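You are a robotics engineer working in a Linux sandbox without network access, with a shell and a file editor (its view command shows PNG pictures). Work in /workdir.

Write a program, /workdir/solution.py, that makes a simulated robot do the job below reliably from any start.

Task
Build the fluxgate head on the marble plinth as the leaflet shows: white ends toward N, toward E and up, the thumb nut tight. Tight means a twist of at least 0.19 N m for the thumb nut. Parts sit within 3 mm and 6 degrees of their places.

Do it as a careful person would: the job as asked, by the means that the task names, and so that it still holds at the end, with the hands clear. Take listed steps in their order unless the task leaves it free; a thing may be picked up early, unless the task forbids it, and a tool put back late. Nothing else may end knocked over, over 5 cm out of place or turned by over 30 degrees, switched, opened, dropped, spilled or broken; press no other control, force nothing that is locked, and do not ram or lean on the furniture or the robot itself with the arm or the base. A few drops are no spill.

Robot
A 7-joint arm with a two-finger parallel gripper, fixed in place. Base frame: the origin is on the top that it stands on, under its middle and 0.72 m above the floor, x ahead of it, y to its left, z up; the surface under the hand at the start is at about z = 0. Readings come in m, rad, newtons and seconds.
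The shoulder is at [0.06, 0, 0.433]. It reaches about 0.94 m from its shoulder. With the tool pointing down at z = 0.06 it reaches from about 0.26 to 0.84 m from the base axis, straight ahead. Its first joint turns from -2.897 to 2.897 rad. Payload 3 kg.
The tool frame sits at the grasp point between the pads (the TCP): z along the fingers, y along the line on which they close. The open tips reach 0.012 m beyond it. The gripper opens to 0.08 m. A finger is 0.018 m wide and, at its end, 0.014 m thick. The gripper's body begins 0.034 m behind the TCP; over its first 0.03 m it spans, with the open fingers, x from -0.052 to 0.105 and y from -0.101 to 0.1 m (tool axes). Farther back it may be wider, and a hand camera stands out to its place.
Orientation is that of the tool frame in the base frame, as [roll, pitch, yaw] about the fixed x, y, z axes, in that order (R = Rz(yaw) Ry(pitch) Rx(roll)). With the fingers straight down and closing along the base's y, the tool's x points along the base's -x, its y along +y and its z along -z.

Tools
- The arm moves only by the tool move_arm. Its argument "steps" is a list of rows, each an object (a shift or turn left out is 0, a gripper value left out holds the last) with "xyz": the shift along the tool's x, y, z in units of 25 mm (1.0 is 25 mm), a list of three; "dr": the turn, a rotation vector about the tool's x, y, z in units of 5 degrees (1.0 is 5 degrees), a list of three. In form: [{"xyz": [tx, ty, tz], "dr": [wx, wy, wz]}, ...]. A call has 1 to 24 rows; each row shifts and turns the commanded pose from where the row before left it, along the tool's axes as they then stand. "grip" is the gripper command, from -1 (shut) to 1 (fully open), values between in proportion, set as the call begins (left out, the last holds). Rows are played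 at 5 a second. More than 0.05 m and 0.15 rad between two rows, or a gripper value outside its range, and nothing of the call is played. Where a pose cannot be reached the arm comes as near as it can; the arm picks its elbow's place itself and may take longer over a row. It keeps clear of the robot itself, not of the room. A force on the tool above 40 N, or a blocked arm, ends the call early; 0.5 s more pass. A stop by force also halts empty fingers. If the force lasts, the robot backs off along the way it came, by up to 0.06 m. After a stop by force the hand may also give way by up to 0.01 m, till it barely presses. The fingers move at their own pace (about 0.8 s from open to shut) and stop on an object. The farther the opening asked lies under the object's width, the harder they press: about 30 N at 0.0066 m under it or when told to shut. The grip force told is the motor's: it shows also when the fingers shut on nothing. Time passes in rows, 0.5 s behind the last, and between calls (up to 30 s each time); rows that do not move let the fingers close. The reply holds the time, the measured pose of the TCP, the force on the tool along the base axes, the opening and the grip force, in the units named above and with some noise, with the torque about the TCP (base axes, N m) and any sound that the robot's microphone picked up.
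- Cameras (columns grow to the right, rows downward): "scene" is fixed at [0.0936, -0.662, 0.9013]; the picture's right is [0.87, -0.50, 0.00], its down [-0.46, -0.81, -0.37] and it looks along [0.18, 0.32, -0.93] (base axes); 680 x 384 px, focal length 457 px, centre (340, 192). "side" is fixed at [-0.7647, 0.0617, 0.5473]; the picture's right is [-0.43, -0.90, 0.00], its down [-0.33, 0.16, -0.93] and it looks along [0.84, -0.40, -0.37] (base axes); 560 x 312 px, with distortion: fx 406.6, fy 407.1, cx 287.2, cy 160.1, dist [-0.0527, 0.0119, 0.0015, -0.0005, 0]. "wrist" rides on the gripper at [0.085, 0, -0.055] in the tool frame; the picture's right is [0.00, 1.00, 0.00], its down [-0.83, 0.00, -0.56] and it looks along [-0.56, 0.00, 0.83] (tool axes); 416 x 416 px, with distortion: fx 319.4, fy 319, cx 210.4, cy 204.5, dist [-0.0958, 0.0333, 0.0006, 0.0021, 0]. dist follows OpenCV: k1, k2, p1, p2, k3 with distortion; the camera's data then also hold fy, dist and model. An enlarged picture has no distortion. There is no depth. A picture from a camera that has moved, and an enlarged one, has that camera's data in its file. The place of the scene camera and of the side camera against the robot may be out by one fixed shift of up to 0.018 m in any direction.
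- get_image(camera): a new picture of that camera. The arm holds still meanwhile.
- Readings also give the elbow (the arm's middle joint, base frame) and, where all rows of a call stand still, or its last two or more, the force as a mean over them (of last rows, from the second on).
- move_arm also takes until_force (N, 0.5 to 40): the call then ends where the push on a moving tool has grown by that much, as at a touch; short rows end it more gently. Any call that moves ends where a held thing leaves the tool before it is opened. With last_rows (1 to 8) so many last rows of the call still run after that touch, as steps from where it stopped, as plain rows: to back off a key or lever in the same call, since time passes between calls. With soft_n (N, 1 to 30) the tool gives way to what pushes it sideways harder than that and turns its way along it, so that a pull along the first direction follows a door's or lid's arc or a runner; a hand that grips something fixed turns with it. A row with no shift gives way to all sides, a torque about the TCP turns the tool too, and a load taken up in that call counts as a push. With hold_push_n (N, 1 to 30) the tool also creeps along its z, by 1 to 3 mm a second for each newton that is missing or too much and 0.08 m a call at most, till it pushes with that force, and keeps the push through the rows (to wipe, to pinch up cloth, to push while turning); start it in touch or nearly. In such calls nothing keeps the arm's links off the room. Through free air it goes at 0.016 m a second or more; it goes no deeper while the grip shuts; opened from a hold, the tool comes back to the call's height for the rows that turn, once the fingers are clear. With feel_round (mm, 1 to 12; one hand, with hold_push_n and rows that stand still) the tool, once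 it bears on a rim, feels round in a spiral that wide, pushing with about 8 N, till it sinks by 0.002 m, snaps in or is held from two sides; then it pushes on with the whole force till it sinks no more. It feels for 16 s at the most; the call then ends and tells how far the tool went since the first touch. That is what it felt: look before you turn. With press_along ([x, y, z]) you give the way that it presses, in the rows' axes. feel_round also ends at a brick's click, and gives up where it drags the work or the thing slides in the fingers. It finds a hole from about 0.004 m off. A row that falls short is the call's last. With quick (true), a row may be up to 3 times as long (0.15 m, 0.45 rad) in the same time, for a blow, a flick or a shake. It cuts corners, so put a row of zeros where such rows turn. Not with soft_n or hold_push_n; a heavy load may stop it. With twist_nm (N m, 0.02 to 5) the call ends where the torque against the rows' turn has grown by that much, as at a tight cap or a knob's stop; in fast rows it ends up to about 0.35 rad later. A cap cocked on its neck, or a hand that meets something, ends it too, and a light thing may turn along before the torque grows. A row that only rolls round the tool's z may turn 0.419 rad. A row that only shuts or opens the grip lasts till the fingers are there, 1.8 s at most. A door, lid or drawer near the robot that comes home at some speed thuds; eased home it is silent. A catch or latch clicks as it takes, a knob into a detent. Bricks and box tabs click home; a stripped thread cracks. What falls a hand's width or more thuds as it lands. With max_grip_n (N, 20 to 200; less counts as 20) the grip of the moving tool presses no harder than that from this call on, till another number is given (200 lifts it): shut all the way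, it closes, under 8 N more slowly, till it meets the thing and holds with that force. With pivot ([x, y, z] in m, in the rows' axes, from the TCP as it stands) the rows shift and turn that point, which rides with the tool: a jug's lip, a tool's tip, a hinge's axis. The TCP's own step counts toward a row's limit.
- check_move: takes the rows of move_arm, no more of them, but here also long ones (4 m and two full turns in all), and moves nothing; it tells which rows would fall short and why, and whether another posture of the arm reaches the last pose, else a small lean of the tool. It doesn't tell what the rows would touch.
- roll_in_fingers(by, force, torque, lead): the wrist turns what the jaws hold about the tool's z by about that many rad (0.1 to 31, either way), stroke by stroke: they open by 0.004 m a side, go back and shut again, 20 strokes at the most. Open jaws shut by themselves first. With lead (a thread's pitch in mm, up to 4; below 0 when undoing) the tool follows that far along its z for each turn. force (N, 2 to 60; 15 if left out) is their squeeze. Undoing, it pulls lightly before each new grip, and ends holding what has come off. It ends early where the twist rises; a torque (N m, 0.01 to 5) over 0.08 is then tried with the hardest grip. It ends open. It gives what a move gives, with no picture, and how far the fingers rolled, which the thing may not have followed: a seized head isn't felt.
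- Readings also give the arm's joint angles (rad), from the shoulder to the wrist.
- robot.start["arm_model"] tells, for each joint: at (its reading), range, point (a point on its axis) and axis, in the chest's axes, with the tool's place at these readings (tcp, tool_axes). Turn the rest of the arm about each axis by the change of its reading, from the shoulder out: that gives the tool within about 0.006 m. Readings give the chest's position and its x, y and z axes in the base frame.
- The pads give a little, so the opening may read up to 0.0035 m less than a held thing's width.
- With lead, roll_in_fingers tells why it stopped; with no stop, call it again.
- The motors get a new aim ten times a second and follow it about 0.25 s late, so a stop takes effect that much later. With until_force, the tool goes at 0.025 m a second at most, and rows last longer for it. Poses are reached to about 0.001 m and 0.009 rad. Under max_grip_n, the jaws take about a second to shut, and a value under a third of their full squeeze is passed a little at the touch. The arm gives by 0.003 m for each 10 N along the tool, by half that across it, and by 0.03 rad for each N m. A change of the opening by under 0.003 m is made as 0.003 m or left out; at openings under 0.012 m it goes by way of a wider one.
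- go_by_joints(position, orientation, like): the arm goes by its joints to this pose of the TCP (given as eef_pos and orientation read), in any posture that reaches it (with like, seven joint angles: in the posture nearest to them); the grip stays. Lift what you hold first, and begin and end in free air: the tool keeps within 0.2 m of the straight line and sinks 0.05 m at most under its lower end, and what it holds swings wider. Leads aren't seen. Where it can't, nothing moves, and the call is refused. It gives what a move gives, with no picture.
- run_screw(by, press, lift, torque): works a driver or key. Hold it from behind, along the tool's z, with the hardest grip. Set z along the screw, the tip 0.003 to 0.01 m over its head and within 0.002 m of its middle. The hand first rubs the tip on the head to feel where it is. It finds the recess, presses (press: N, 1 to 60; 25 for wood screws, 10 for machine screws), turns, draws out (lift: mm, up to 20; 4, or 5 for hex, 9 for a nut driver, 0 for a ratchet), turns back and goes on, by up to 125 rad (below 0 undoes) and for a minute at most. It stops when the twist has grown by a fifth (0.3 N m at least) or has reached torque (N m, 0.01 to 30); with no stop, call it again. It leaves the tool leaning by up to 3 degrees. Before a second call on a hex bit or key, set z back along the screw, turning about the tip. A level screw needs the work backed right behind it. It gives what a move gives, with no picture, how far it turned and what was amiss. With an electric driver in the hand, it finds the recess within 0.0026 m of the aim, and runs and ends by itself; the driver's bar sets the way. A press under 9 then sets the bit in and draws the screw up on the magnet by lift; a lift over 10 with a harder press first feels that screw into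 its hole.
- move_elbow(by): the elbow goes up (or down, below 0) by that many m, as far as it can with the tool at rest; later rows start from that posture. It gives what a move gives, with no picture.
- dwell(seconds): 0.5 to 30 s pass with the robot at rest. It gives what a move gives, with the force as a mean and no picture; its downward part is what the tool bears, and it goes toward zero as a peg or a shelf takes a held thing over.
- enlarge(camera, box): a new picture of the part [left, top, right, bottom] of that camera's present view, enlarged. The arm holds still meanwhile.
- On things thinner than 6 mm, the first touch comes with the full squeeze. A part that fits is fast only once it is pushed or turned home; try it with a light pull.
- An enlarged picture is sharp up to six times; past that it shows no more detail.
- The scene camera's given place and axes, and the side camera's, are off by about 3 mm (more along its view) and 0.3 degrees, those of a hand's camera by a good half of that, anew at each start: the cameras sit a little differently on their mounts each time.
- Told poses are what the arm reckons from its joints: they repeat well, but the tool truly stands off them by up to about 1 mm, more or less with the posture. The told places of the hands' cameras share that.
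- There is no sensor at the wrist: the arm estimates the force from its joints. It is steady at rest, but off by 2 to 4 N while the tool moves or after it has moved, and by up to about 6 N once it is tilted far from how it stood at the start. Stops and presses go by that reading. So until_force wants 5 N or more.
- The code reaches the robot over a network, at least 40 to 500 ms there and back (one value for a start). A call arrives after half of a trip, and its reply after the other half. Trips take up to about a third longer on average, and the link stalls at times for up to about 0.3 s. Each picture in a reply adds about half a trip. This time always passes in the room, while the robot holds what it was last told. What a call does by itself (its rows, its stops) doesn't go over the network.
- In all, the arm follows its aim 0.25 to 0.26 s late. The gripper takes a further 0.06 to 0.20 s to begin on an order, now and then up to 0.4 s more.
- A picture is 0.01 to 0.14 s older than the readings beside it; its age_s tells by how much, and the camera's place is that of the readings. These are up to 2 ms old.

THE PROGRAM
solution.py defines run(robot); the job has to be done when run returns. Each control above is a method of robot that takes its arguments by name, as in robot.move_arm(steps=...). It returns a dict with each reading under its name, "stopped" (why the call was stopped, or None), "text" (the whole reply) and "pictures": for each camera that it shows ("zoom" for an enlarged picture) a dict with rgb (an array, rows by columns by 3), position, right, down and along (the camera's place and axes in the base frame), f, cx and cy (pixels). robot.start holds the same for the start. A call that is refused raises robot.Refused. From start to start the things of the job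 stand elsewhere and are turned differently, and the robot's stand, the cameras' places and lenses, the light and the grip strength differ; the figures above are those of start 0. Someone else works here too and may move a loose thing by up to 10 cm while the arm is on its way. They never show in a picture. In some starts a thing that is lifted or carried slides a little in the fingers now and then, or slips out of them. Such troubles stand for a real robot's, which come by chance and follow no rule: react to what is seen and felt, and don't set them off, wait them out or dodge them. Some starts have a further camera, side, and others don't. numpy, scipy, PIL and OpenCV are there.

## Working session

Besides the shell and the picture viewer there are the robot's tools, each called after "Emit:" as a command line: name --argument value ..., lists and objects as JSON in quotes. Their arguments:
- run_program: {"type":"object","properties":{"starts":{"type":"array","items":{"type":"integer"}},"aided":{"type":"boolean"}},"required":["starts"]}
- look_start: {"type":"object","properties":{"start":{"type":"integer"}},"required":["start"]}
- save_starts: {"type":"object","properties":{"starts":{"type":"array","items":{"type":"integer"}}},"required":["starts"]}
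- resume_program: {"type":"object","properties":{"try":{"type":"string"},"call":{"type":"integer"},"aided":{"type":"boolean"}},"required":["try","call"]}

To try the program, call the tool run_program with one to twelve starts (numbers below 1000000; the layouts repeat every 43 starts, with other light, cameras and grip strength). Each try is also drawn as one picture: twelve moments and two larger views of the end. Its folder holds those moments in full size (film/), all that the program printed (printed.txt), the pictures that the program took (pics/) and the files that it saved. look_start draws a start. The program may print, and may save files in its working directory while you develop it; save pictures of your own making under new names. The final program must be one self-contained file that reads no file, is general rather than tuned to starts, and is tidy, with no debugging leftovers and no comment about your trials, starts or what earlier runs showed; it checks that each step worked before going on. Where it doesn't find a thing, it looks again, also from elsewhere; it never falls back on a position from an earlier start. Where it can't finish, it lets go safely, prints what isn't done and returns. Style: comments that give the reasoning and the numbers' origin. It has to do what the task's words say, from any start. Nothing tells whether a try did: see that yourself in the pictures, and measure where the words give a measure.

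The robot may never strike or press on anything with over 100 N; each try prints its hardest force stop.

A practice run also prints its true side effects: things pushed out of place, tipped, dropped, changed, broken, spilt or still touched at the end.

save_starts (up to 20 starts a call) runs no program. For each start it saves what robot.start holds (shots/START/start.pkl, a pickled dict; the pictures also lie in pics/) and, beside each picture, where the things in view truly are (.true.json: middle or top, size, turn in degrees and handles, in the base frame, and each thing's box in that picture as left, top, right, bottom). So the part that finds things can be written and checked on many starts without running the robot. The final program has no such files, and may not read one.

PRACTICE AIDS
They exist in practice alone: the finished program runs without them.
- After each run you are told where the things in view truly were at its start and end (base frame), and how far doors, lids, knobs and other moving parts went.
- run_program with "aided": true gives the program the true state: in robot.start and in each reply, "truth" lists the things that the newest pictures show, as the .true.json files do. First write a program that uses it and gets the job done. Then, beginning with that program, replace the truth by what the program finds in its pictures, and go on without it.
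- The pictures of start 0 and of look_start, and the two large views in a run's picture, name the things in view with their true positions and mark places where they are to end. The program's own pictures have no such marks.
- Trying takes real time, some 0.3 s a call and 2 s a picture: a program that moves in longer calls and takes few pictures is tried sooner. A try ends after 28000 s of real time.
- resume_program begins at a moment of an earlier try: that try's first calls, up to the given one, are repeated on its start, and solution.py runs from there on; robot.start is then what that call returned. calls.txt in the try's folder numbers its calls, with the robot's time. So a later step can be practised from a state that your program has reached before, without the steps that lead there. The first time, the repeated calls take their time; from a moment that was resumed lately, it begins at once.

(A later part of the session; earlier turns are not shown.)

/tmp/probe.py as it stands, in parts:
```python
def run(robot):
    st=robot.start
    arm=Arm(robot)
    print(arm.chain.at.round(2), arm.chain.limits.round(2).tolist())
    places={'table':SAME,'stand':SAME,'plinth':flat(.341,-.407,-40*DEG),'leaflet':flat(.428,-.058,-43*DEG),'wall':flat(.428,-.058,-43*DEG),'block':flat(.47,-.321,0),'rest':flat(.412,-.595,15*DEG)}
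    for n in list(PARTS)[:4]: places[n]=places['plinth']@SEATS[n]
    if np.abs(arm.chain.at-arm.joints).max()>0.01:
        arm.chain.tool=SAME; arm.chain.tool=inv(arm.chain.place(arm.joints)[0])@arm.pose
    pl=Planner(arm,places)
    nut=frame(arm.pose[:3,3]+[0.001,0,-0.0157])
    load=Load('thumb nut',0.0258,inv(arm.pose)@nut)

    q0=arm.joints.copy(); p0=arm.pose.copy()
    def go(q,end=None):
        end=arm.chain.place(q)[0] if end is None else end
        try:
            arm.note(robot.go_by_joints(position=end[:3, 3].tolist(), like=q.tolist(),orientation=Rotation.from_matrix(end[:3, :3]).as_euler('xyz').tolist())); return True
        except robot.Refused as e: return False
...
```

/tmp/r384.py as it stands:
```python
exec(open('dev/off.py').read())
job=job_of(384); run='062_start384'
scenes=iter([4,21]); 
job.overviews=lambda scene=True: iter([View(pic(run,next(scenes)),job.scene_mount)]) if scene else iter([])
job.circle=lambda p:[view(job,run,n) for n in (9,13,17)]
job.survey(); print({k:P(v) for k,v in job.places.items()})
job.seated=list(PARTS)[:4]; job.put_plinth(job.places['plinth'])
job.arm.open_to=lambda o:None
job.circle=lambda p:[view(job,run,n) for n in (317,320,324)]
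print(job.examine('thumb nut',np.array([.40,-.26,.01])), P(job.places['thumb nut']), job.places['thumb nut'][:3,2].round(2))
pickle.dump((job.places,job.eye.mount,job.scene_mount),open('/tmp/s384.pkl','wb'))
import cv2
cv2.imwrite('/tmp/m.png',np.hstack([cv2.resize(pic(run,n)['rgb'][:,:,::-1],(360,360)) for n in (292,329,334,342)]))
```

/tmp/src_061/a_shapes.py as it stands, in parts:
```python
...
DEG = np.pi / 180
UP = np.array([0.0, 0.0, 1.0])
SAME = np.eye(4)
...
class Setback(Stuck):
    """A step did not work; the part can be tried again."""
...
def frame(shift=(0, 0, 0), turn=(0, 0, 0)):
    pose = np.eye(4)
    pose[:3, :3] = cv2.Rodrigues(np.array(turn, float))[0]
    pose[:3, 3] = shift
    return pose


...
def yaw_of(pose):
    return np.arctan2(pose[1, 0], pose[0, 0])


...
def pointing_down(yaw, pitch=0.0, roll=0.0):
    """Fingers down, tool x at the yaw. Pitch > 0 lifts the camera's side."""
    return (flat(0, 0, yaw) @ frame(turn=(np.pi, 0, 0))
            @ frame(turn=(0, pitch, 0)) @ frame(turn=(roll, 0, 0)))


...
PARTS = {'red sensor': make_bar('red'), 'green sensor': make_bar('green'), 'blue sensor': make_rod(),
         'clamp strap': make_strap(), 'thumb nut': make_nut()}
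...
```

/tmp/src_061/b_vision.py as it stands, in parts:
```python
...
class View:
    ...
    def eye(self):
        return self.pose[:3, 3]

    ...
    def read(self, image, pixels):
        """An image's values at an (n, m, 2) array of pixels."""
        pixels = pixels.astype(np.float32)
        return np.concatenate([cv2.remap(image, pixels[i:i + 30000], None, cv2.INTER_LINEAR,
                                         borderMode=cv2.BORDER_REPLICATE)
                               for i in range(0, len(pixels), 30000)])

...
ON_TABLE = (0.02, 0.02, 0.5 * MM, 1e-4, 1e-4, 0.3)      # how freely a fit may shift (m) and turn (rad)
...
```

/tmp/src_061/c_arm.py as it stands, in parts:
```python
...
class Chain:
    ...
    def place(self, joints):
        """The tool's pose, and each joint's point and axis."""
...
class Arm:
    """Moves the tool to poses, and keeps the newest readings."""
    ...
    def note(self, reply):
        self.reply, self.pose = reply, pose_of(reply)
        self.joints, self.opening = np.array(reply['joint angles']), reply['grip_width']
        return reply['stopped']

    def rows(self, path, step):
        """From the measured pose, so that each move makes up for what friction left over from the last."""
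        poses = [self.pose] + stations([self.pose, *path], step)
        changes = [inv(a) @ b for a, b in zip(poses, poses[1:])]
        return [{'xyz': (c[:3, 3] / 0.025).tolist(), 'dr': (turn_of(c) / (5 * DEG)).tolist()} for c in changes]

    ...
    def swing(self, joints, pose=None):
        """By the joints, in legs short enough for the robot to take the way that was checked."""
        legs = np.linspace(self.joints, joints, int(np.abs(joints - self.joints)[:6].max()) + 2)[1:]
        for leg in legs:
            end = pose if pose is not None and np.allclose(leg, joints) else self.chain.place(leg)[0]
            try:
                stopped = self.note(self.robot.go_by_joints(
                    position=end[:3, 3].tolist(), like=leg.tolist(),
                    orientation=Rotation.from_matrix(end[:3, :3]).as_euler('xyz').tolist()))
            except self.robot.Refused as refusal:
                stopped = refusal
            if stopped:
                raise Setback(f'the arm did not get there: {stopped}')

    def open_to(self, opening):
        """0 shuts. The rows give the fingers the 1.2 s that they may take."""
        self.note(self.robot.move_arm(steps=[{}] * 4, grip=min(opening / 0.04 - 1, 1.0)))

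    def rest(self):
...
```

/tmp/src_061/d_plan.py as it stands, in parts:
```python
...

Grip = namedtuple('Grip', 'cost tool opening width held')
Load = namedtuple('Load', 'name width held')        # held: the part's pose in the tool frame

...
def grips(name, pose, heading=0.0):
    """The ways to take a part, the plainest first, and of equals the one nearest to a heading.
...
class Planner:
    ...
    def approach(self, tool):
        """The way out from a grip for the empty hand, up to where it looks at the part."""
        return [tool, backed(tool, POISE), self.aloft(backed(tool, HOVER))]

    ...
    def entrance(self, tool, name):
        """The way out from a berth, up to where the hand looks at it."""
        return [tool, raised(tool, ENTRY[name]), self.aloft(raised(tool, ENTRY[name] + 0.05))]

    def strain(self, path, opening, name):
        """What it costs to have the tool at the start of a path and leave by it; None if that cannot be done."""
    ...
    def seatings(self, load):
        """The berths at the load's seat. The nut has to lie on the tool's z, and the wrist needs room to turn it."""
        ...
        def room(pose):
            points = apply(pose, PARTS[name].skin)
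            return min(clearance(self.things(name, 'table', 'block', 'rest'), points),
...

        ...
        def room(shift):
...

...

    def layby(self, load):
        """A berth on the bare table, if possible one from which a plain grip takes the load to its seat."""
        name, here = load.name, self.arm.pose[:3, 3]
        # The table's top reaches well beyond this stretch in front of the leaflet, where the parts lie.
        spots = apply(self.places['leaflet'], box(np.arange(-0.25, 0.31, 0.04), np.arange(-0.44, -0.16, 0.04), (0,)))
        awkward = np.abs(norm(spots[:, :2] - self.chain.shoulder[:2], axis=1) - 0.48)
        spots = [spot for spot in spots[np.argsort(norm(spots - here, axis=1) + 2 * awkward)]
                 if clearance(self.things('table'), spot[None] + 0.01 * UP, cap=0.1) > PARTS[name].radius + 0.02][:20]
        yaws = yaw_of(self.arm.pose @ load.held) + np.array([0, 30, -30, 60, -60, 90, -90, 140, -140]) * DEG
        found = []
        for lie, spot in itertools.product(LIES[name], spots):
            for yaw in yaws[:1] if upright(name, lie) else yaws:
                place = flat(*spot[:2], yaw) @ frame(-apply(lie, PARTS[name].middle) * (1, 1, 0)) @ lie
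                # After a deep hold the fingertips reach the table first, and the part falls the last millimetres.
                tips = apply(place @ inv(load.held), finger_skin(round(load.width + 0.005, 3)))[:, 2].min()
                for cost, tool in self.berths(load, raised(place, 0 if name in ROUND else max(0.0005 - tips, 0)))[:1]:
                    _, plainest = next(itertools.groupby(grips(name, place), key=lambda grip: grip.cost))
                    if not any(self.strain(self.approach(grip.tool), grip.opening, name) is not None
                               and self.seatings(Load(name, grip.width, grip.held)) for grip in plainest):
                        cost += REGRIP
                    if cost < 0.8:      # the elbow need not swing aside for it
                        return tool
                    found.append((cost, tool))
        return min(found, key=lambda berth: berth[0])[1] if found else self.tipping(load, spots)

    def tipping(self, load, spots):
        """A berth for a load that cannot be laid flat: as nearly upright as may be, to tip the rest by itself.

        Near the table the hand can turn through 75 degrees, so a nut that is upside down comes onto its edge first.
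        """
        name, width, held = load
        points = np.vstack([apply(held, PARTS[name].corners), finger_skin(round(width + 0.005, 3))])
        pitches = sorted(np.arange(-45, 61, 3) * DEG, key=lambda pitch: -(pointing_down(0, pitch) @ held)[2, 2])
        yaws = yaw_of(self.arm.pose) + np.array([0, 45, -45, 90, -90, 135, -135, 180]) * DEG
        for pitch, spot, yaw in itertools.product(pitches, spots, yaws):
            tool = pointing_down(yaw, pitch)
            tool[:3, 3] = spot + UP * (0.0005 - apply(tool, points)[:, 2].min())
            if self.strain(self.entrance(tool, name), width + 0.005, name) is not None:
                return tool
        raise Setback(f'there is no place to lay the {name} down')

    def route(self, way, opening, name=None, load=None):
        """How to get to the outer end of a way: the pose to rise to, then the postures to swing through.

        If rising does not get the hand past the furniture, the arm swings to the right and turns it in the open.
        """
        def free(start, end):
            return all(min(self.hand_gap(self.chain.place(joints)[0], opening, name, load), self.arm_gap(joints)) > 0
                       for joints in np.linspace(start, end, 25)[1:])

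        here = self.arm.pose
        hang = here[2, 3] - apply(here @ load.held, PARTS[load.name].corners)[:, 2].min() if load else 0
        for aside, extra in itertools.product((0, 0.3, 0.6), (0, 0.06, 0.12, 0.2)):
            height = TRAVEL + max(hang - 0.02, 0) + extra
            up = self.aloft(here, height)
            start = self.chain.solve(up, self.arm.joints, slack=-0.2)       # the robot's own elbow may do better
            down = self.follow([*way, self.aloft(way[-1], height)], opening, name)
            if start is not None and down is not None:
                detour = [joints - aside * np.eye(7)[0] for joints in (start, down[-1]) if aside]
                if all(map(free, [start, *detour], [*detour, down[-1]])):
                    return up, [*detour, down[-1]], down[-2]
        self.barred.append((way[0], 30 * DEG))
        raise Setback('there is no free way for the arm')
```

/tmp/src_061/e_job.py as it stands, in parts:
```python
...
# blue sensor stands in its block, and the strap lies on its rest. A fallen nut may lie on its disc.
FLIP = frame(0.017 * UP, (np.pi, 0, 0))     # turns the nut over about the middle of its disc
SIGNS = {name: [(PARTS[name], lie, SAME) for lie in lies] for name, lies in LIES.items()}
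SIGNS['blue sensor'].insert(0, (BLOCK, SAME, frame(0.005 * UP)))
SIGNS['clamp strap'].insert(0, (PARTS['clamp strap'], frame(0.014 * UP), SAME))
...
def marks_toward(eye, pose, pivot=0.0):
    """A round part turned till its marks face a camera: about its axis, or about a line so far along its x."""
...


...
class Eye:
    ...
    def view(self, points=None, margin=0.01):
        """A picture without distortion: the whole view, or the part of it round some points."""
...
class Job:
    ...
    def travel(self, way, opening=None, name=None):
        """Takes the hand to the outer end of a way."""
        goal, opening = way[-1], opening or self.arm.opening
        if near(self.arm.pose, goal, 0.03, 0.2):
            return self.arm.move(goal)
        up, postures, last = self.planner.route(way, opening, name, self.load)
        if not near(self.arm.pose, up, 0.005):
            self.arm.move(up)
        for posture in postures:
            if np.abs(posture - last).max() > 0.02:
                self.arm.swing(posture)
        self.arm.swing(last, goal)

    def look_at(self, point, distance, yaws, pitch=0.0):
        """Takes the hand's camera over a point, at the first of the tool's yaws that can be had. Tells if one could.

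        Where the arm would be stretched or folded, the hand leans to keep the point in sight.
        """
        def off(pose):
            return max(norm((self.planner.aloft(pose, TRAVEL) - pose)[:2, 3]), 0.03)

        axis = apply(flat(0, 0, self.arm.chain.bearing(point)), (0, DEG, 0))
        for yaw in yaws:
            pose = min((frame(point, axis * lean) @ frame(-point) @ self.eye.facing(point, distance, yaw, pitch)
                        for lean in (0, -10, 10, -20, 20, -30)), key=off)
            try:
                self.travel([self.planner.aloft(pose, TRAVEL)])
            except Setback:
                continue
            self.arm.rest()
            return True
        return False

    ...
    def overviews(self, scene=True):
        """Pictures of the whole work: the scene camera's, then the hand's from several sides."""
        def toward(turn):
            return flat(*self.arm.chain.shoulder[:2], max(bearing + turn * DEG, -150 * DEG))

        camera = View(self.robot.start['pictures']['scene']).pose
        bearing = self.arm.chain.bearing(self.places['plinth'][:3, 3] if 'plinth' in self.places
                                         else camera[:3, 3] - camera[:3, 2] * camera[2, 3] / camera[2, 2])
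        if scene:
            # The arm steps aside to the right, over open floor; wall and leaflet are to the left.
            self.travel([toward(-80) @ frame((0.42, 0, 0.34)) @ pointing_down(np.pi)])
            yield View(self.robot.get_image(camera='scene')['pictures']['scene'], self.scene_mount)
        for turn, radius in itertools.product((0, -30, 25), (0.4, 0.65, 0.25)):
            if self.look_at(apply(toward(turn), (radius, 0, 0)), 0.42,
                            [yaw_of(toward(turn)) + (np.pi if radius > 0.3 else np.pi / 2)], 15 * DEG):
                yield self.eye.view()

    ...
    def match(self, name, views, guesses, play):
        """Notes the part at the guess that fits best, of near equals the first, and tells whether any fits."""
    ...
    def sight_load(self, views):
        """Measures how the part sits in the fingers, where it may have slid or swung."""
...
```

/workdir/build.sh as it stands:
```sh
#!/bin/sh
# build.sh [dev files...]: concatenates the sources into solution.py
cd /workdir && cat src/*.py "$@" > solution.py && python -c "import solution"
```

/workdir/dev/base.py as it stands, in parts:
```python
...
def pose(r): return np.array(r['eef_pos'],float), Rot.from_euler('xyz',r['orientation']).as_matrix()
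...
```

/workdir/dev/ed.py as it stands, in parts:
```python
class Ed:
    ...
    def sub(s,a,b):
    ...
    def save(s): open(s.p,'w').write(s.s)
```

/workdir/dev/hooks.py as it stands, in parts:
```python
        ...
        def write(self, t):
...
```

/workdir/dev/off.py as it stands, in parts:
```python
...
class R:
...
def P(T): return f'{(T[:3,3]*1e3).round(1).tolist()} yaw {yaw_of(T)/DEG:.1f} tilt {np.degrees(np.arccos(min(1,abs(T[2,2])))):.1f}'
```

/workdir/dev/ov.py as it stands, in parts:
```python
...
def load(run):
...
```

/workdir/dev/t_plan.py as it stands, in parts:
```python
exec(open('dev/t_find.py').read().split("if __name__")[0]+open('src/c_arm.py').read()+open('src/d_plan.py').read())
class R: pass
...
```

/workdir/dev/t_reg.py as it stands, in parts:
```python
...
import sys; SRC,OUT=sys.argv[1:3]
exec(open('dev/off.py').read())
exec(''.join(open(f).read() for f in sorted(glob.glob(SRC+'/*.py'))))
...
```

View /tmp/m.png

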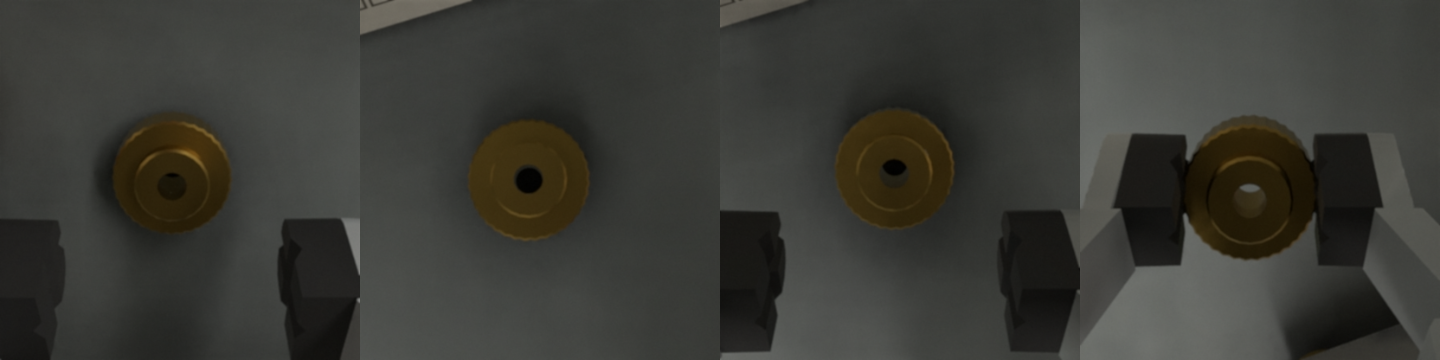

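```bash
cd /workdir && cat >> /tmp/r384.py <<'E'
for n in (292,300,329,334,342): v=view(job,run,n); print(n,P(v.tool), v.tool[2,:3].round(2))
v=view(job,run,334,0.04); job.match('thumb nut',[v],[job.places['thumb nut']],ON_TABLE); print(P(job.places['thumb nut']))
v=view(job,run,342,0.0244); job.arm.pose=v.tool; job.arm.opening=.0244
nut=frame(v.tool[:3,3]+[0.001,0,-0.009+0.0065],(np.pi,0,0))
del job.places['thumb nut']
job.load=Load('thumb nut',0.0258,marks_toward(job.eye.place[:3,3],inv(v.tool)@nut)); job.sight_load([v]); print(job.load.held.round(4).tolist())
s=open('/tmp/probe.py').read()
a=s.index("    places={"); b=s.index("    if np.abs(arm.chain.at")
s=s[:a]+"    places={k:np.array(v) for k,v in "+repr({k:v.tolist() for k,v in job.places.items()})+".items()}\n"+s[b:]
s=s[:s.index("    nut=frame")]+"    load=Load('thumb nut',0.0258,np.array("+repr(job.load.held.tolist())+"))\n"+'''
    tool=pl.layby(load); print('layby',tool[:3,3].round(3),yaw_of(tool)/DEG, tool[2,:3])
    way=pl.entrance(tool,'thumb nut')
    up,postures,last=pl.route(way,load.width,'thumb nut',load)
    print(up[:3,3].round(3),[p.round(2).tolist() for p in postures],last.round(2).tolist())
    q0=arm.joints; q1=postures[0]
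    legs = np.linspace(q0, q1, int(np.abs(q1 - q0)[:6].max()) + 2)[1:]
    print(legs.round(2))
    def go(q):
        end=arm.chain.place(q)[0]
        try:
            arm.note(robot.go_by_joints(position=end[:3, 3].tolist(), like=q.tolist(),orientation=Rotation.from_matrix(end[:3, :3]).as_euler('xyz').tolist())); print('ok',arm.joints,end[:3,3].round(3)); return True
        except robot.Refused as e: print(e,q.round(2),end[:3,3].round(3))
    print([arm.chain.place(q)[0][:3,3].round(3).tolist() for q in np.linspace(q0,legs[0],6)])
    print(robot.check_move(steps=arm.rows([arm.chain.place(legs[0])[0]],0.03)[:24])['text'][:600])
    for f in (1,0.5,0.25,0.12):
        if go(q0+(legs[0]-q0)*f): break
    for l in legs: go(l)
'''
open('/tmp/probe2.py','w').write(s)
E
python /tmp/r384.py | tail -7; ./build.sh /tmp/probe2.py
```

```text
292 [428.7, -269.3, 40.1] yaw -119.8 tilt 23.9 [ 0.41  0.   -0.91]
300 [435.5, -258.1, 86.5] yaw -119.8 tilt 23.9 [ 0.41  0.   -0.91]
329 [386.7, -263.8, 77.1] yaw 30.1 tilt 34.6 [ 0.57  0.   -0.82]
334 [409.6, -249.4, 37.2] yaw 30.0 tilt 34.6 [ 0.57  0.   -0.82]
342 [395.1, -257.7, 80.3] yaw 29.9 tilt 35.0 [ 0.57 -0.   -0.82]
[423.7, -241.7, 13.3] yaw -175.2 tilt 3.6
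[[-0.8134, -0.0192, -0.5814, -0.0003], [0.0278, -0.9996, -0.0058, -0.0], [-0.581, -0.0209, 0.8136, 0.003], [0.0, 0.0, 0.0, 1.0]]
```

Emit:
resume_program --try "062_start384" --call 300

```text
start 384: the program ran to its end; ended at 574 s after 4 calls; force stops 0; side effects: fg nut is still touched; picture: runs/067_start384/film.png
truly, at the start (base frame, m): marble plinth middle [0.341, -0.407, 0.05], turned -40.0 degrees; fluxgate sensor middle [0.229, -0.512, 0.008], turned -176.0 degrees; fluxgate sensor middle [0.382, -0.289, 0.008], turned 153.0 degrees; fluxgate sensor middle [0.47, -0.321, 0.043], turned -39.0 degrees; clamp strap middle [0.413, -0.594, 0.019], turned 15.0 degrees; thumb nut middle [0.578, -0.272, 0.007], turned -139.0 degrees; sensor block middle [0.47, -0.321, 0.01], turned -39.0 degrees; leaflet middle [0.428, -0.058, 0.133], turned -43.0 degrees; strap rest middle [0.411, -0.594, 0.007], turned 15.0 degrees
truly, at the end (base frame, m): marble plinth middle [0.341, -0.407, 0.05], turned -40.0 degrees; fluxgate sensor middle [0.341, -0.407, 0.052], turned 50.0 degrees; fluxgate sensor middle [0.34, -0.407, 0.069], turned -40.0 degrees; fluxgate sensor middle [0.388, -0.403, 0.082], turned -48.0 degrees; clamp strap middle [0.343, -0.407, 0.082], turned 5.0 degrees; thumb nut middle [0.224, -0.454, 0.156], turned 19.0 degrees; strap rest middle [0.412, -0.595, 0.007], turned 15.0 degrees; sensor block middle [0.47, -0.321, 0.01], turned -39.0 degrees; leaflet middle [0.428, -0.058, 0.133], turned -43.0 degrees
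[-0.71 -0.17  0.    2.56  0.    0.75 -0.71] [[-2.86, 2.86], [-1.73, 1.73], [-2.86, 2.86], [0.1, 3.04], [-2.86, 2.86], [-0.58, 3.12], [-3.65, 2.08]]
layby [ 0.216 -0.452  0.02 ] 164.7938053468028 [-5.00000000e-01  1.22464680e-16 -8.66025404e-01]
[ 0.396 -0.258  0.16 ] [[-1.25, 0.35, 0.0, 2.43, 1.46, 0.43, -2.37]] [-1.25, 0.57, 0.0, 2.31, 1.67, 0.43, -2.61]
[[-1.25  0.35  0.    2.43  1.46  0.43 -2.37]]
[[0.396, -0.258, 0.16], [0.371, -0.304, 0.16], [0.341, -0.347, 0.159], [0.304, -0.387, 0.16], [0.263, -0.422, 0.16], [0.216, -0.452, 0.16]]
every row is in reach
it found no way there; nothing moved [-1.25  0.35  0.    2.43  1.46  0.43 -2.37] [ 0.216 -0.452  0.16 ]
ok [-0.965  0.318 -0.038  2.487  1.435  0.524 -0.901] [ 0.323 -0.367  0.159]
ok [-1.26   0.353  0.007  2.428  1.459  0.431 -2.365] [ 0.216 -0.452  0.16 ]
```

```bash
cd /workdir && grep -n "class Setback" -B3 -A12 src/a_shapes.py && python - <<'E'
import sys; sys.path.insert(0,'dev')
from ed import Ed
e=Ed('src/c_arm.py')
s=open('src/c_arm.py').read()
old=s[s.index('        """By the joints, in legs'):s.index('    def open_to')]
e.sub(old,'''        """By the joints, in legs short enough for the robot to take the way that was checked.

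        The last joint may turn all the way in one leg, unless the robot refuses that, as it may with a leaning hand.
        """
        for strides in ([1] * 6 + [2 * np.pi], [0.3] * 7):
            count = int(np.abs((joints - self.joints) / strides).max()) + 1
            with suppress(self.robot.Refused):
                for leg in np.linspace(self.joints, joints, count + 1)[1:]:
                    end = pose if pose is not None and np.allclose(leg, joints) else self.chain.place(leg)[0]
                    if self.note(self.robot.go_by_joints(
                            position=end[:3, 3].tolist(), like=leg.tolist(),
                            orientation=Rotation.from_matrix(end[:3, :3]).as_euler('xyz').tolist())):
                        raise Setback(f'the arm did not get there: {self.reply["stopped"]}')
                return
        raise NoWay('the robot finds no way for the arm')

''').save()
e=Ed('src/d_plan.py')
e.sub('''        self.barred.append((way[0], 30 * DEG))
        raise Setback('there is no free way for the arm')''','''        raise NoWay('there is no free way for the arm')''')
e.sub('''    def layby(self, load):''','''    def plainest(self, name, place):
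        """Those of the plainest grips on a part at some place that the hand can get at."""
        _, group = next(itertools.groupby(grips(name, place), key=lambda grip: round(grip.cost, 1)), (0, ()))
        return (grip for grip in group if self.strain(self.approach(grip.tool), grip.opening, name) is not None)

    def layby(self, load):''')
e.sub('''                    _, plainest = next(itertools.groupby(grips(name, place), key=lambda grip: grip.cost))
                    if not any(self.strain(self.approach(grip.tool), grip.opening, name) is not None
                               and self.seatings(Load(name, grip.width, grip.held)) for grip in plainest):
''','''                    if not any(self.seatings(Load(name, grip.width, grip.held)) for grip in self.plainest(name, place)):
''')
e.sub('''so a nut that is upside down comes onto its edge first.
        """
        name, width, held = load
''','''so a nut that is upside down comes onto its edge first.
        Short of its balance, at 68 degrees, it would fall back and roll: then it is laid flat where there is more room.
        """
        def merit(pitch):
            up = (pointing_down(0, pitch) @ held)[2, 2]
            return -2 - up if name == 'thumb nut' and up < -np.cos(68 * DEG) else up

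        name, width, held = load
''')
e.sub('''key=lambda pitch: -(pointing_down(0, pitch) @ held)[2, 2])''','''key=merit, reverse=True)''')
e.sub('''            if self.strain(self.entrance(tool, name), width + 0.005, name) is not None:
                return tool
''','''            if (self.strain(self.entrance(tool, name), width + 0.005, name) is not None
                    and (merit(pitch) > -1 or any(self.plainest(name, frame(spot - 0.004 * UP) @ FLIP)))):
                return tool
''')
e.sub('''
Grip = namedtuple(''','''FLIP = frame(0.017 * UP, (np.pi, 0, 0))     # turns the nut over about the middle of its disc

Grip = namedtuple(''')
e.save()
e=Ed('src/e_job.py')
e.sub('''FLIP = frame(0.017 * UP, (np.pi, 0, 0))     # turns the nut over about the middle of its disc
''','')
e.sub('''        """Takes the hand to the outer end of a way."""''','''        """Takes the hand to the outer end of a way. One that cannot be got to is barred."""''')
s=open('src/e_job.py').read()
old=s[s.index('        up, postures, last = self.planner.route'):s.index('    def look_at')]
e.sub(old,'        try:\n'+''.join('    '+l if l.strip() else '' for l in old.splitlines(True))+'''        except NoWay:
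            self.planner.barred.append((way[0], 30 * DEG))
            raise

''')
e.sub('''            self.travel([toward(-80) @ frame((0.42, 0, 0.34)) @ pointing_down(np.pi)])
''','''            # Reaching out farther takes the elbow away from the wall.
            for radius in (0.42, 0.52):
                with suppress(Setback):
                    self.travel([toward(-80) @ frame((radius, 0, 0.34)) @ pointing_down(np.pi)])
                    break
''')
e.save()
E
```

```text
36-    """The job cannot go on."""
37-
38-
39:class Setback(Stuck):
40-    """A step did not work; the part can be tried again."""
41-
42-
43-class Misgrip(Setback):
44-    """The part has to be laid down and taken anew."""
45-
46-
47-# ---------------------------------------------------------------- poses
48-
49-def frame(shift=(0, 0, 0), turn=(0, 0, 0)):
50-    pose = np.eye(4)
51-    pose[:3, :3] = cv2.Rodrigues(np.array(turn, float))[0]
```

```bash
cd /workdir && python - <<'E'
import sys; sys.path.insert(0,'dev')
from ed import Ed
Ed('src/a_shapes.py').sub('''class Misgrip(Setback):''','''class NoWay(Setback):
    """The arm cannot get to a pose; another one has to be chosen."""


class Misgrip(Setback):''').save()
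E
./build.sh && awk 'length>120' src/*.py; cat dev/mkresume.py | cut -c1-250
```

```text
"""mkresume.py RUN:START:PATTERN[:lost] ...: writes dev/resume.py, which lets a resumed try go on from the first trace line with the pattern"""
exec(open('dev/scn.py').read().split("def scene")[0])
import base64,zlib
data={}
for arg in sys.argv[1:]:
    run,s,pat,*lost=arg.split(':'); d=f'runs/{run}_start{s}'
    st=pickle.load(open(f'shots/{s}/start.pkl','rb')); F=pickle.load(open(d+'/fits.pkl','rb'))
    mount=[f['result'][2] for f in F if f['result'][2] is not None][-1]
    pic,pose,_=next(f for f in F if f['name']=='leaflet')['views'][0]; smount=inv(View(pic).told)@pose
    for p in st['pictures'].values(): p['rgb']=np.zeros_like(p['rgb'])
    L=open(d+'/trace.txt').read().split('\n'); k=next(i for i,l in enumerate(L) if re.search(pat,l))
    n=max(int(re.search(r'#(\d+)',l)[1]) for l in L[:k] if 'fit#' in l)
    pl={'table':SAME}
    for f in F[:n]: pl.update({a:b for a,b in f['others']})
    pl['wall']=pl['leaflet']; seated=[l[12:].split('  ')[0] for l in L[:k+1] if l.startswith('install ===')]
    m=re.search(r't=([\d.]+) (\[.*?\])',[l for l in L[:k] if re.search(r't=[\d.]+ \[',l)][-1]); t=float(m[1])
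    call=max(int(l.split()[0]) for l in open(d+'/calls.txt') if float(l.split()[1])<=t+.05)
    data[arg]=dict(start=st,places=pl,seated=seated,mount=mount,smount=smount,lost=bool(lost),at=np.array(eval(m[2]))/1e3); print(f'{run}_start{s} call {call} {seated}')
open('dev/resume.py','w').write(f'''
import base64, zlib
_data = _pickle.loads(zlib.decompress(base64.b64decode({base64.b64encode(zlib.compress(pickle.dumps(data)))!r})))
_ji2 = Job.__init__; _install = Job.install
def _resumed(self, robot):
    now = robot.start; d = min(_data.values(), key=lambda d: norm(d['at'] - now['eef_pos']))
    robot.start = d['start']; _ji2(self, robot); self.arm.note({{'stopped': None, **now}})
    self.places.update(d['places']); self.eye.mount = d['mount']; self.scene_mount = d['smount']; self.seated[:] = d['seated']
    self.put_plinth(self.places['plinth']); name = list(PARTS)[min(len(self.seated), 4)]
    if d['lost']: self.falls[name] = self.arm.pose[:3, 3] * (1, 1, 0) + .03 * UP; self.places.pop(name, None)
Job.__init__ = _resumed; Job.survey = lambda self: None
Job.install = lambda self, name: name in self.seated or _install(self, name)
''')
```

```bash
cd /workdir && cat > /tmp/mk384.py <<'E'
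exec(open('dev/off.py').read())
import base64,zlib
pl,mount,smount=pickle.load(open('/tmp/s384.pkl','rb')); st=pickle.load(open('shots/384/start.pkl','rb'))
for p in st['pictures'].values(): p['rgb']=np.zeros_like(p['rgb'])
pl['thumb nut']=frame((.435,-.258,-.004))@FLIP
data={'a':dict(start=st,places=pl,seated=list(PARTS)[:4],mount=mount,smount=smount,lost=False,at=np.zeros(3))}
src=open('dev/mkresume.py').read(); exec(src[src.index("open('dev/resume.py','w')"):])
E
python /tmp/mk384.py && ./build.sh dev/hooks.py dev/resume.py
```

```text
(no output)
```

Emit:
resume_program --try "062_start384" --call 246

```text
start 384: the program ran to its end; ended at 1025 s after 200 calls; force stops 0; side effects: none; picture: runs/068_start384/film.png
truly, at the start (base frame, m): marble plinth middle [0.341, -0.407, 0.05], turned -40.0 degrees; fluxgate sensor middle [0.229, -0.512, 0.008], turned -176.0 degrees; fluxgate sensor middle [0.382, -0.289, 0.008], turned 153.0 degrees; fluxgate sensor middle [0.47, -0.321, 0.043], turned -39.0 degrees; clamp strap middle [0.413, -0.594, 0.019], turned 15.0 degrees; thumb nut middle [0.578, -0.272, 0.007], turned -139.0 degrees; sensor block middle [0.47, -0.321, 0.01], turned -39.0 degrees; leaflet middle [0.428, -0.058, 0.133], turned -43.0 degrees; strap rest middle [0.411, -0.594, 0.007], turned 15.0 degrees
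truly, at the end (base frame, m): marble plinth middle [0.341, -0.406, 0.05], turned -41.0 degrees; fluxgate sensor middle [0.34, -0.407, 0.052], turned 49.0 degrees; fluxgate sensor middle [0.34, -0.407, 0.069], turned -41.0 degrees; fluxgate sensor middle [0.388, -0.402, 0.082], turned -48.0 degrees; clamp strap middle [0.343, -0.407, 0.082], turned 4.0 degrees; thumb nut middle [0.293, -0.41, 0.093], turned 65.0 degrees; sensor block middle [0.47, -0.321, 0.01], turned -39.0 degrees; strap rest middle [0.412, -0.595, 0.007], turned 15.0 degrees; leaflet middle [0.428, -0.058, 0.133], turned -43.0 degrees
examine === thumb nut True real 464s
set_aside ===   real 464s
examine === thumb nut True real 553s
set_aside ===   real 553s
Once more: the hand did not get through: stopped in row 1: the held thing left the tool; the commanded pose is now the m
examine === thumb nut True real 643s
set_aside ===   real 714s
The head is built and the thumb nut is tight.
real 1188s
elbow gap 0.173 at (506.0, [-0.52, 0.71, -0.07, 2.38, -1.48, 0.37, -0.14])
```

```bash
cd /workdir && grep -E "^(choose|match|sight_load|set_aside|examine|pick|Once|!!|open_to 0.031)" runs/068_start384/trace.txt | cut -c1-170
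```

```text
choose thumb nut cost 38.6 [435.0, -258.0, 16.0] yaw 45.0 tilt 35.0 x 0 o 0.04
match thumb nut [422.7, -278.2, 13.0] yaw -1.2 tilt 0.0
choose thumb nut cost 40.6 [422.7, -278.2, 15.6] yaw -120.0 tilt 24.0 x -0 o 0.04
match thumb nut [424.0, -277.7, 13.0] yaw -2.3 tilt 0.0
sight_load held [-0.81, -0.23, 2.52] x [-0.91, 0.015, -0.414] z [-0.414, -0.001, 0.91]
pick === thumb nut  real 417s
open_to 0.031 f=0.1 t=507.7 [376.6, -218.3, 15.5] yaw -120.1 tilt 23.9 F=[-0.9, 0.1, 1.7] w=0.0304 
match thumb nut [376.9, -219.8, 13.6] yaw 177.2 tilt 3.7
examine === thumb nut True real 464s
set_aside ===   real 464s
choose thumb nut cost 36.6 [376.4, -219.5, 15.7] yaw 45.0 tilt 45.0 x 1 o 0.04
match thumb nut [376.1, -219.3, 13.5] yaw 173.7 tilt 3.7
choose thumb nut cost 36.7 [375.7, -218.9, 15.6] yaw 45.0 tilt 45.0 x 1 o 0.04
match thumb nut [375.5, -218.8, 13.0] yaw -0.8 tilt 0.0
sight_load held [-2.5, 0.21, 2.66] x [-0.673, 0.341, -0.656] z [-0.713, -0.066, 0.698]
pick === thumb nut  real 495s
open_to 0.031 f=0.0 t=592.3 [378.2, -275.1, 17.2] yaw 135.4 tilt 29.6 F=[-0.1, 2.2, -0.5] w=0.0306 
match thumb nut [368.3, -266.1, 0.5] yaw -4.8 tilt 3.6
examine === thumb nut True real 553s
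set_aside ===   real 553s
choose thumb nut cost 0.0 [368.9, -266.2, 15.5] yaw -135.0 tilt 0.0 x -0 o 0.04
match thumb nut [368.5, -266.4, 0.5] yaw -9.7 tilt 3.6
choose thumb nut cost 0.0 [369.0, -266.5, 15.5] yaw -135.0 tilt 0.0 x -0 o 0.04
match thumb nut [368.0, -266.5, 0.5] yaw -9.4 tilt 3.6
!! pick: the hand did not get through: stopped in row 1: the held thing left the tool; the commanded pose is now the measured one
Once more: the hand did not get through: stopped in row 1: the held thing left the tool; the commanded pose is now the measured one.
match thumb nut [366.3, -266.0, 0.5] yaw 2.1 tilt 4.3
examine === thumb nut True real 643s
choose thumb nut cost 0.4 [367.0, -266.1, 16.4] yaw -150.0 tilt 6.0 x -1 o 0.04
match thumb nut [367.1, -265.5, 0.0] yaw -1.7 tilt 0.0
sight_load held [-0.94, -0.13, 16.47] x [-0.994, -0.024, -0.105] z [0.105, -0.024, -0.994]
pick === thumb nut  real 682s
open_to 0.031 f=0.0 t=744.4 [434.2, -274.7, 16.7] yaw -164.9 tilt 6.1 F=[-0.1, 1.4, 1.2] w=0.0308 
set_aside ===   real 714s
choose thumb nut cost 0.0 [433.5, -275.3, 15.2] yaw -150.0 tilt 0.0 x -0 o 0.04
match thumb nut [434.1, -275.6, 0.2] yaw 15.2 tilt 0.6
choose thumb nut cost 0.0 [434.2, -275.7, 15.2] yaw -150.0 tilt 0.0 x -0 o 0.04
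match thumb nut [433.8, -275.3, 0.0] yaw -2.4 tilt 0.0
sight_load held [0.1, -0.11, 15.81] x [-1.0, 0.002, 0.001] z [-0.001, -0.001, -1.0]
pick === thumb nut  real 748s
sight_load held [0.43, -0.42, 15.59] x [-1.0, 0.003, 0.007] z [-0.007, 0.001, -1.0]
sight_load held [0.98, -0.38, 15.61] x [-1.0, 0.003, -0.0] z [0.0, 0.004, -1.0]
```

```bash
cd /workdir && cat > /tmp/probe3.py <<'E'

def run(robot):
    arm=Arm(robot)
    arm.chain.tool=SAME; arm.chain.tool=inv(arm.chain.place(arm.joints)[0])@arm.pose
    arm.swing(np.array([-1.25,0.35,0.,2.43,1.46,0.43,-2.37])); print(arm.joints, arm.pose[:3,3])
E
./build.sh /tmp/probe3.py
```

```text
(no output)
```

Emit:
resume_program --try "062_start384" --call 300

```text
start 384: the program ran to its end; ended at 580 s after 11 calls; force stops 0; side effects: fg nut is still touched; picture: runs/069_start384/film.png
truly, at the start (base frame, m): marble plinth middle [0.341, -0.407, 0.05], turned -40.0 degrees; fluxgate sensor middle [0.229, -0.512, 0.008], turned -176.0 degrees; fluxgate sensor middle [0.382, -0.289, 0.008], turned 153.0 degrees; fluxgate sensor middle [0.47, -0.321, 0.043], turned -39.0 degrees; clamp strap middle [0.413, -0.594, 0.019], turned 15.0 degrees; thumb nut middle [0.578, -0.272, 0.007], turned -139.0 degrees; sensor block middle [0.47, -0.321, 0.01], turned -39.0 degrees; leaflet middle [0.428, -0.058, 0.133], turned -43.0 degrees; strap rest middle [0.411, -0.594, 0.007], turned 15.0 degrees
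truly, at the end (base frame, m): marble plinth middle [0.341, -0.407, 0.05], turned -40.0 degrees; fluxgate sensor middle [0.341, -0.407, 0.052], turned 50.0 degrees; fluxgate sensor middle [0.34, -0.407, 0.069], turned -40.0 degrees; fluxgate sensor middle [0.388, -0.403, 0.082], turned -48.0 degrees; clamp strap middle [0.343, -0.407, 0.082], turned 5.0 degrees; thumb nut middle [0.225, -0.454, 0.157], turned 20.0 degrees; strap rest middle [0.412, -0.595, 0.007], turned 15.0 degrees; sensor block middle [0.47, -0.321, 0.01], turned -39.0 degrees; leaflet middle [0.428, -0.058, 0.133], turned -43.0 degrees
[-1.251e+00  3.510e-01  2.000e-03  2.428e+00  1.457e+00  4.290e-01
 -2.363e+00] [ 0.2172 -0.4519  0.1612]
```

```bash
cd /workdir && ./build.sh && awk 'length>120' src/*.py; cp -r src /tmp/src_070
```

```text
(no output)
```

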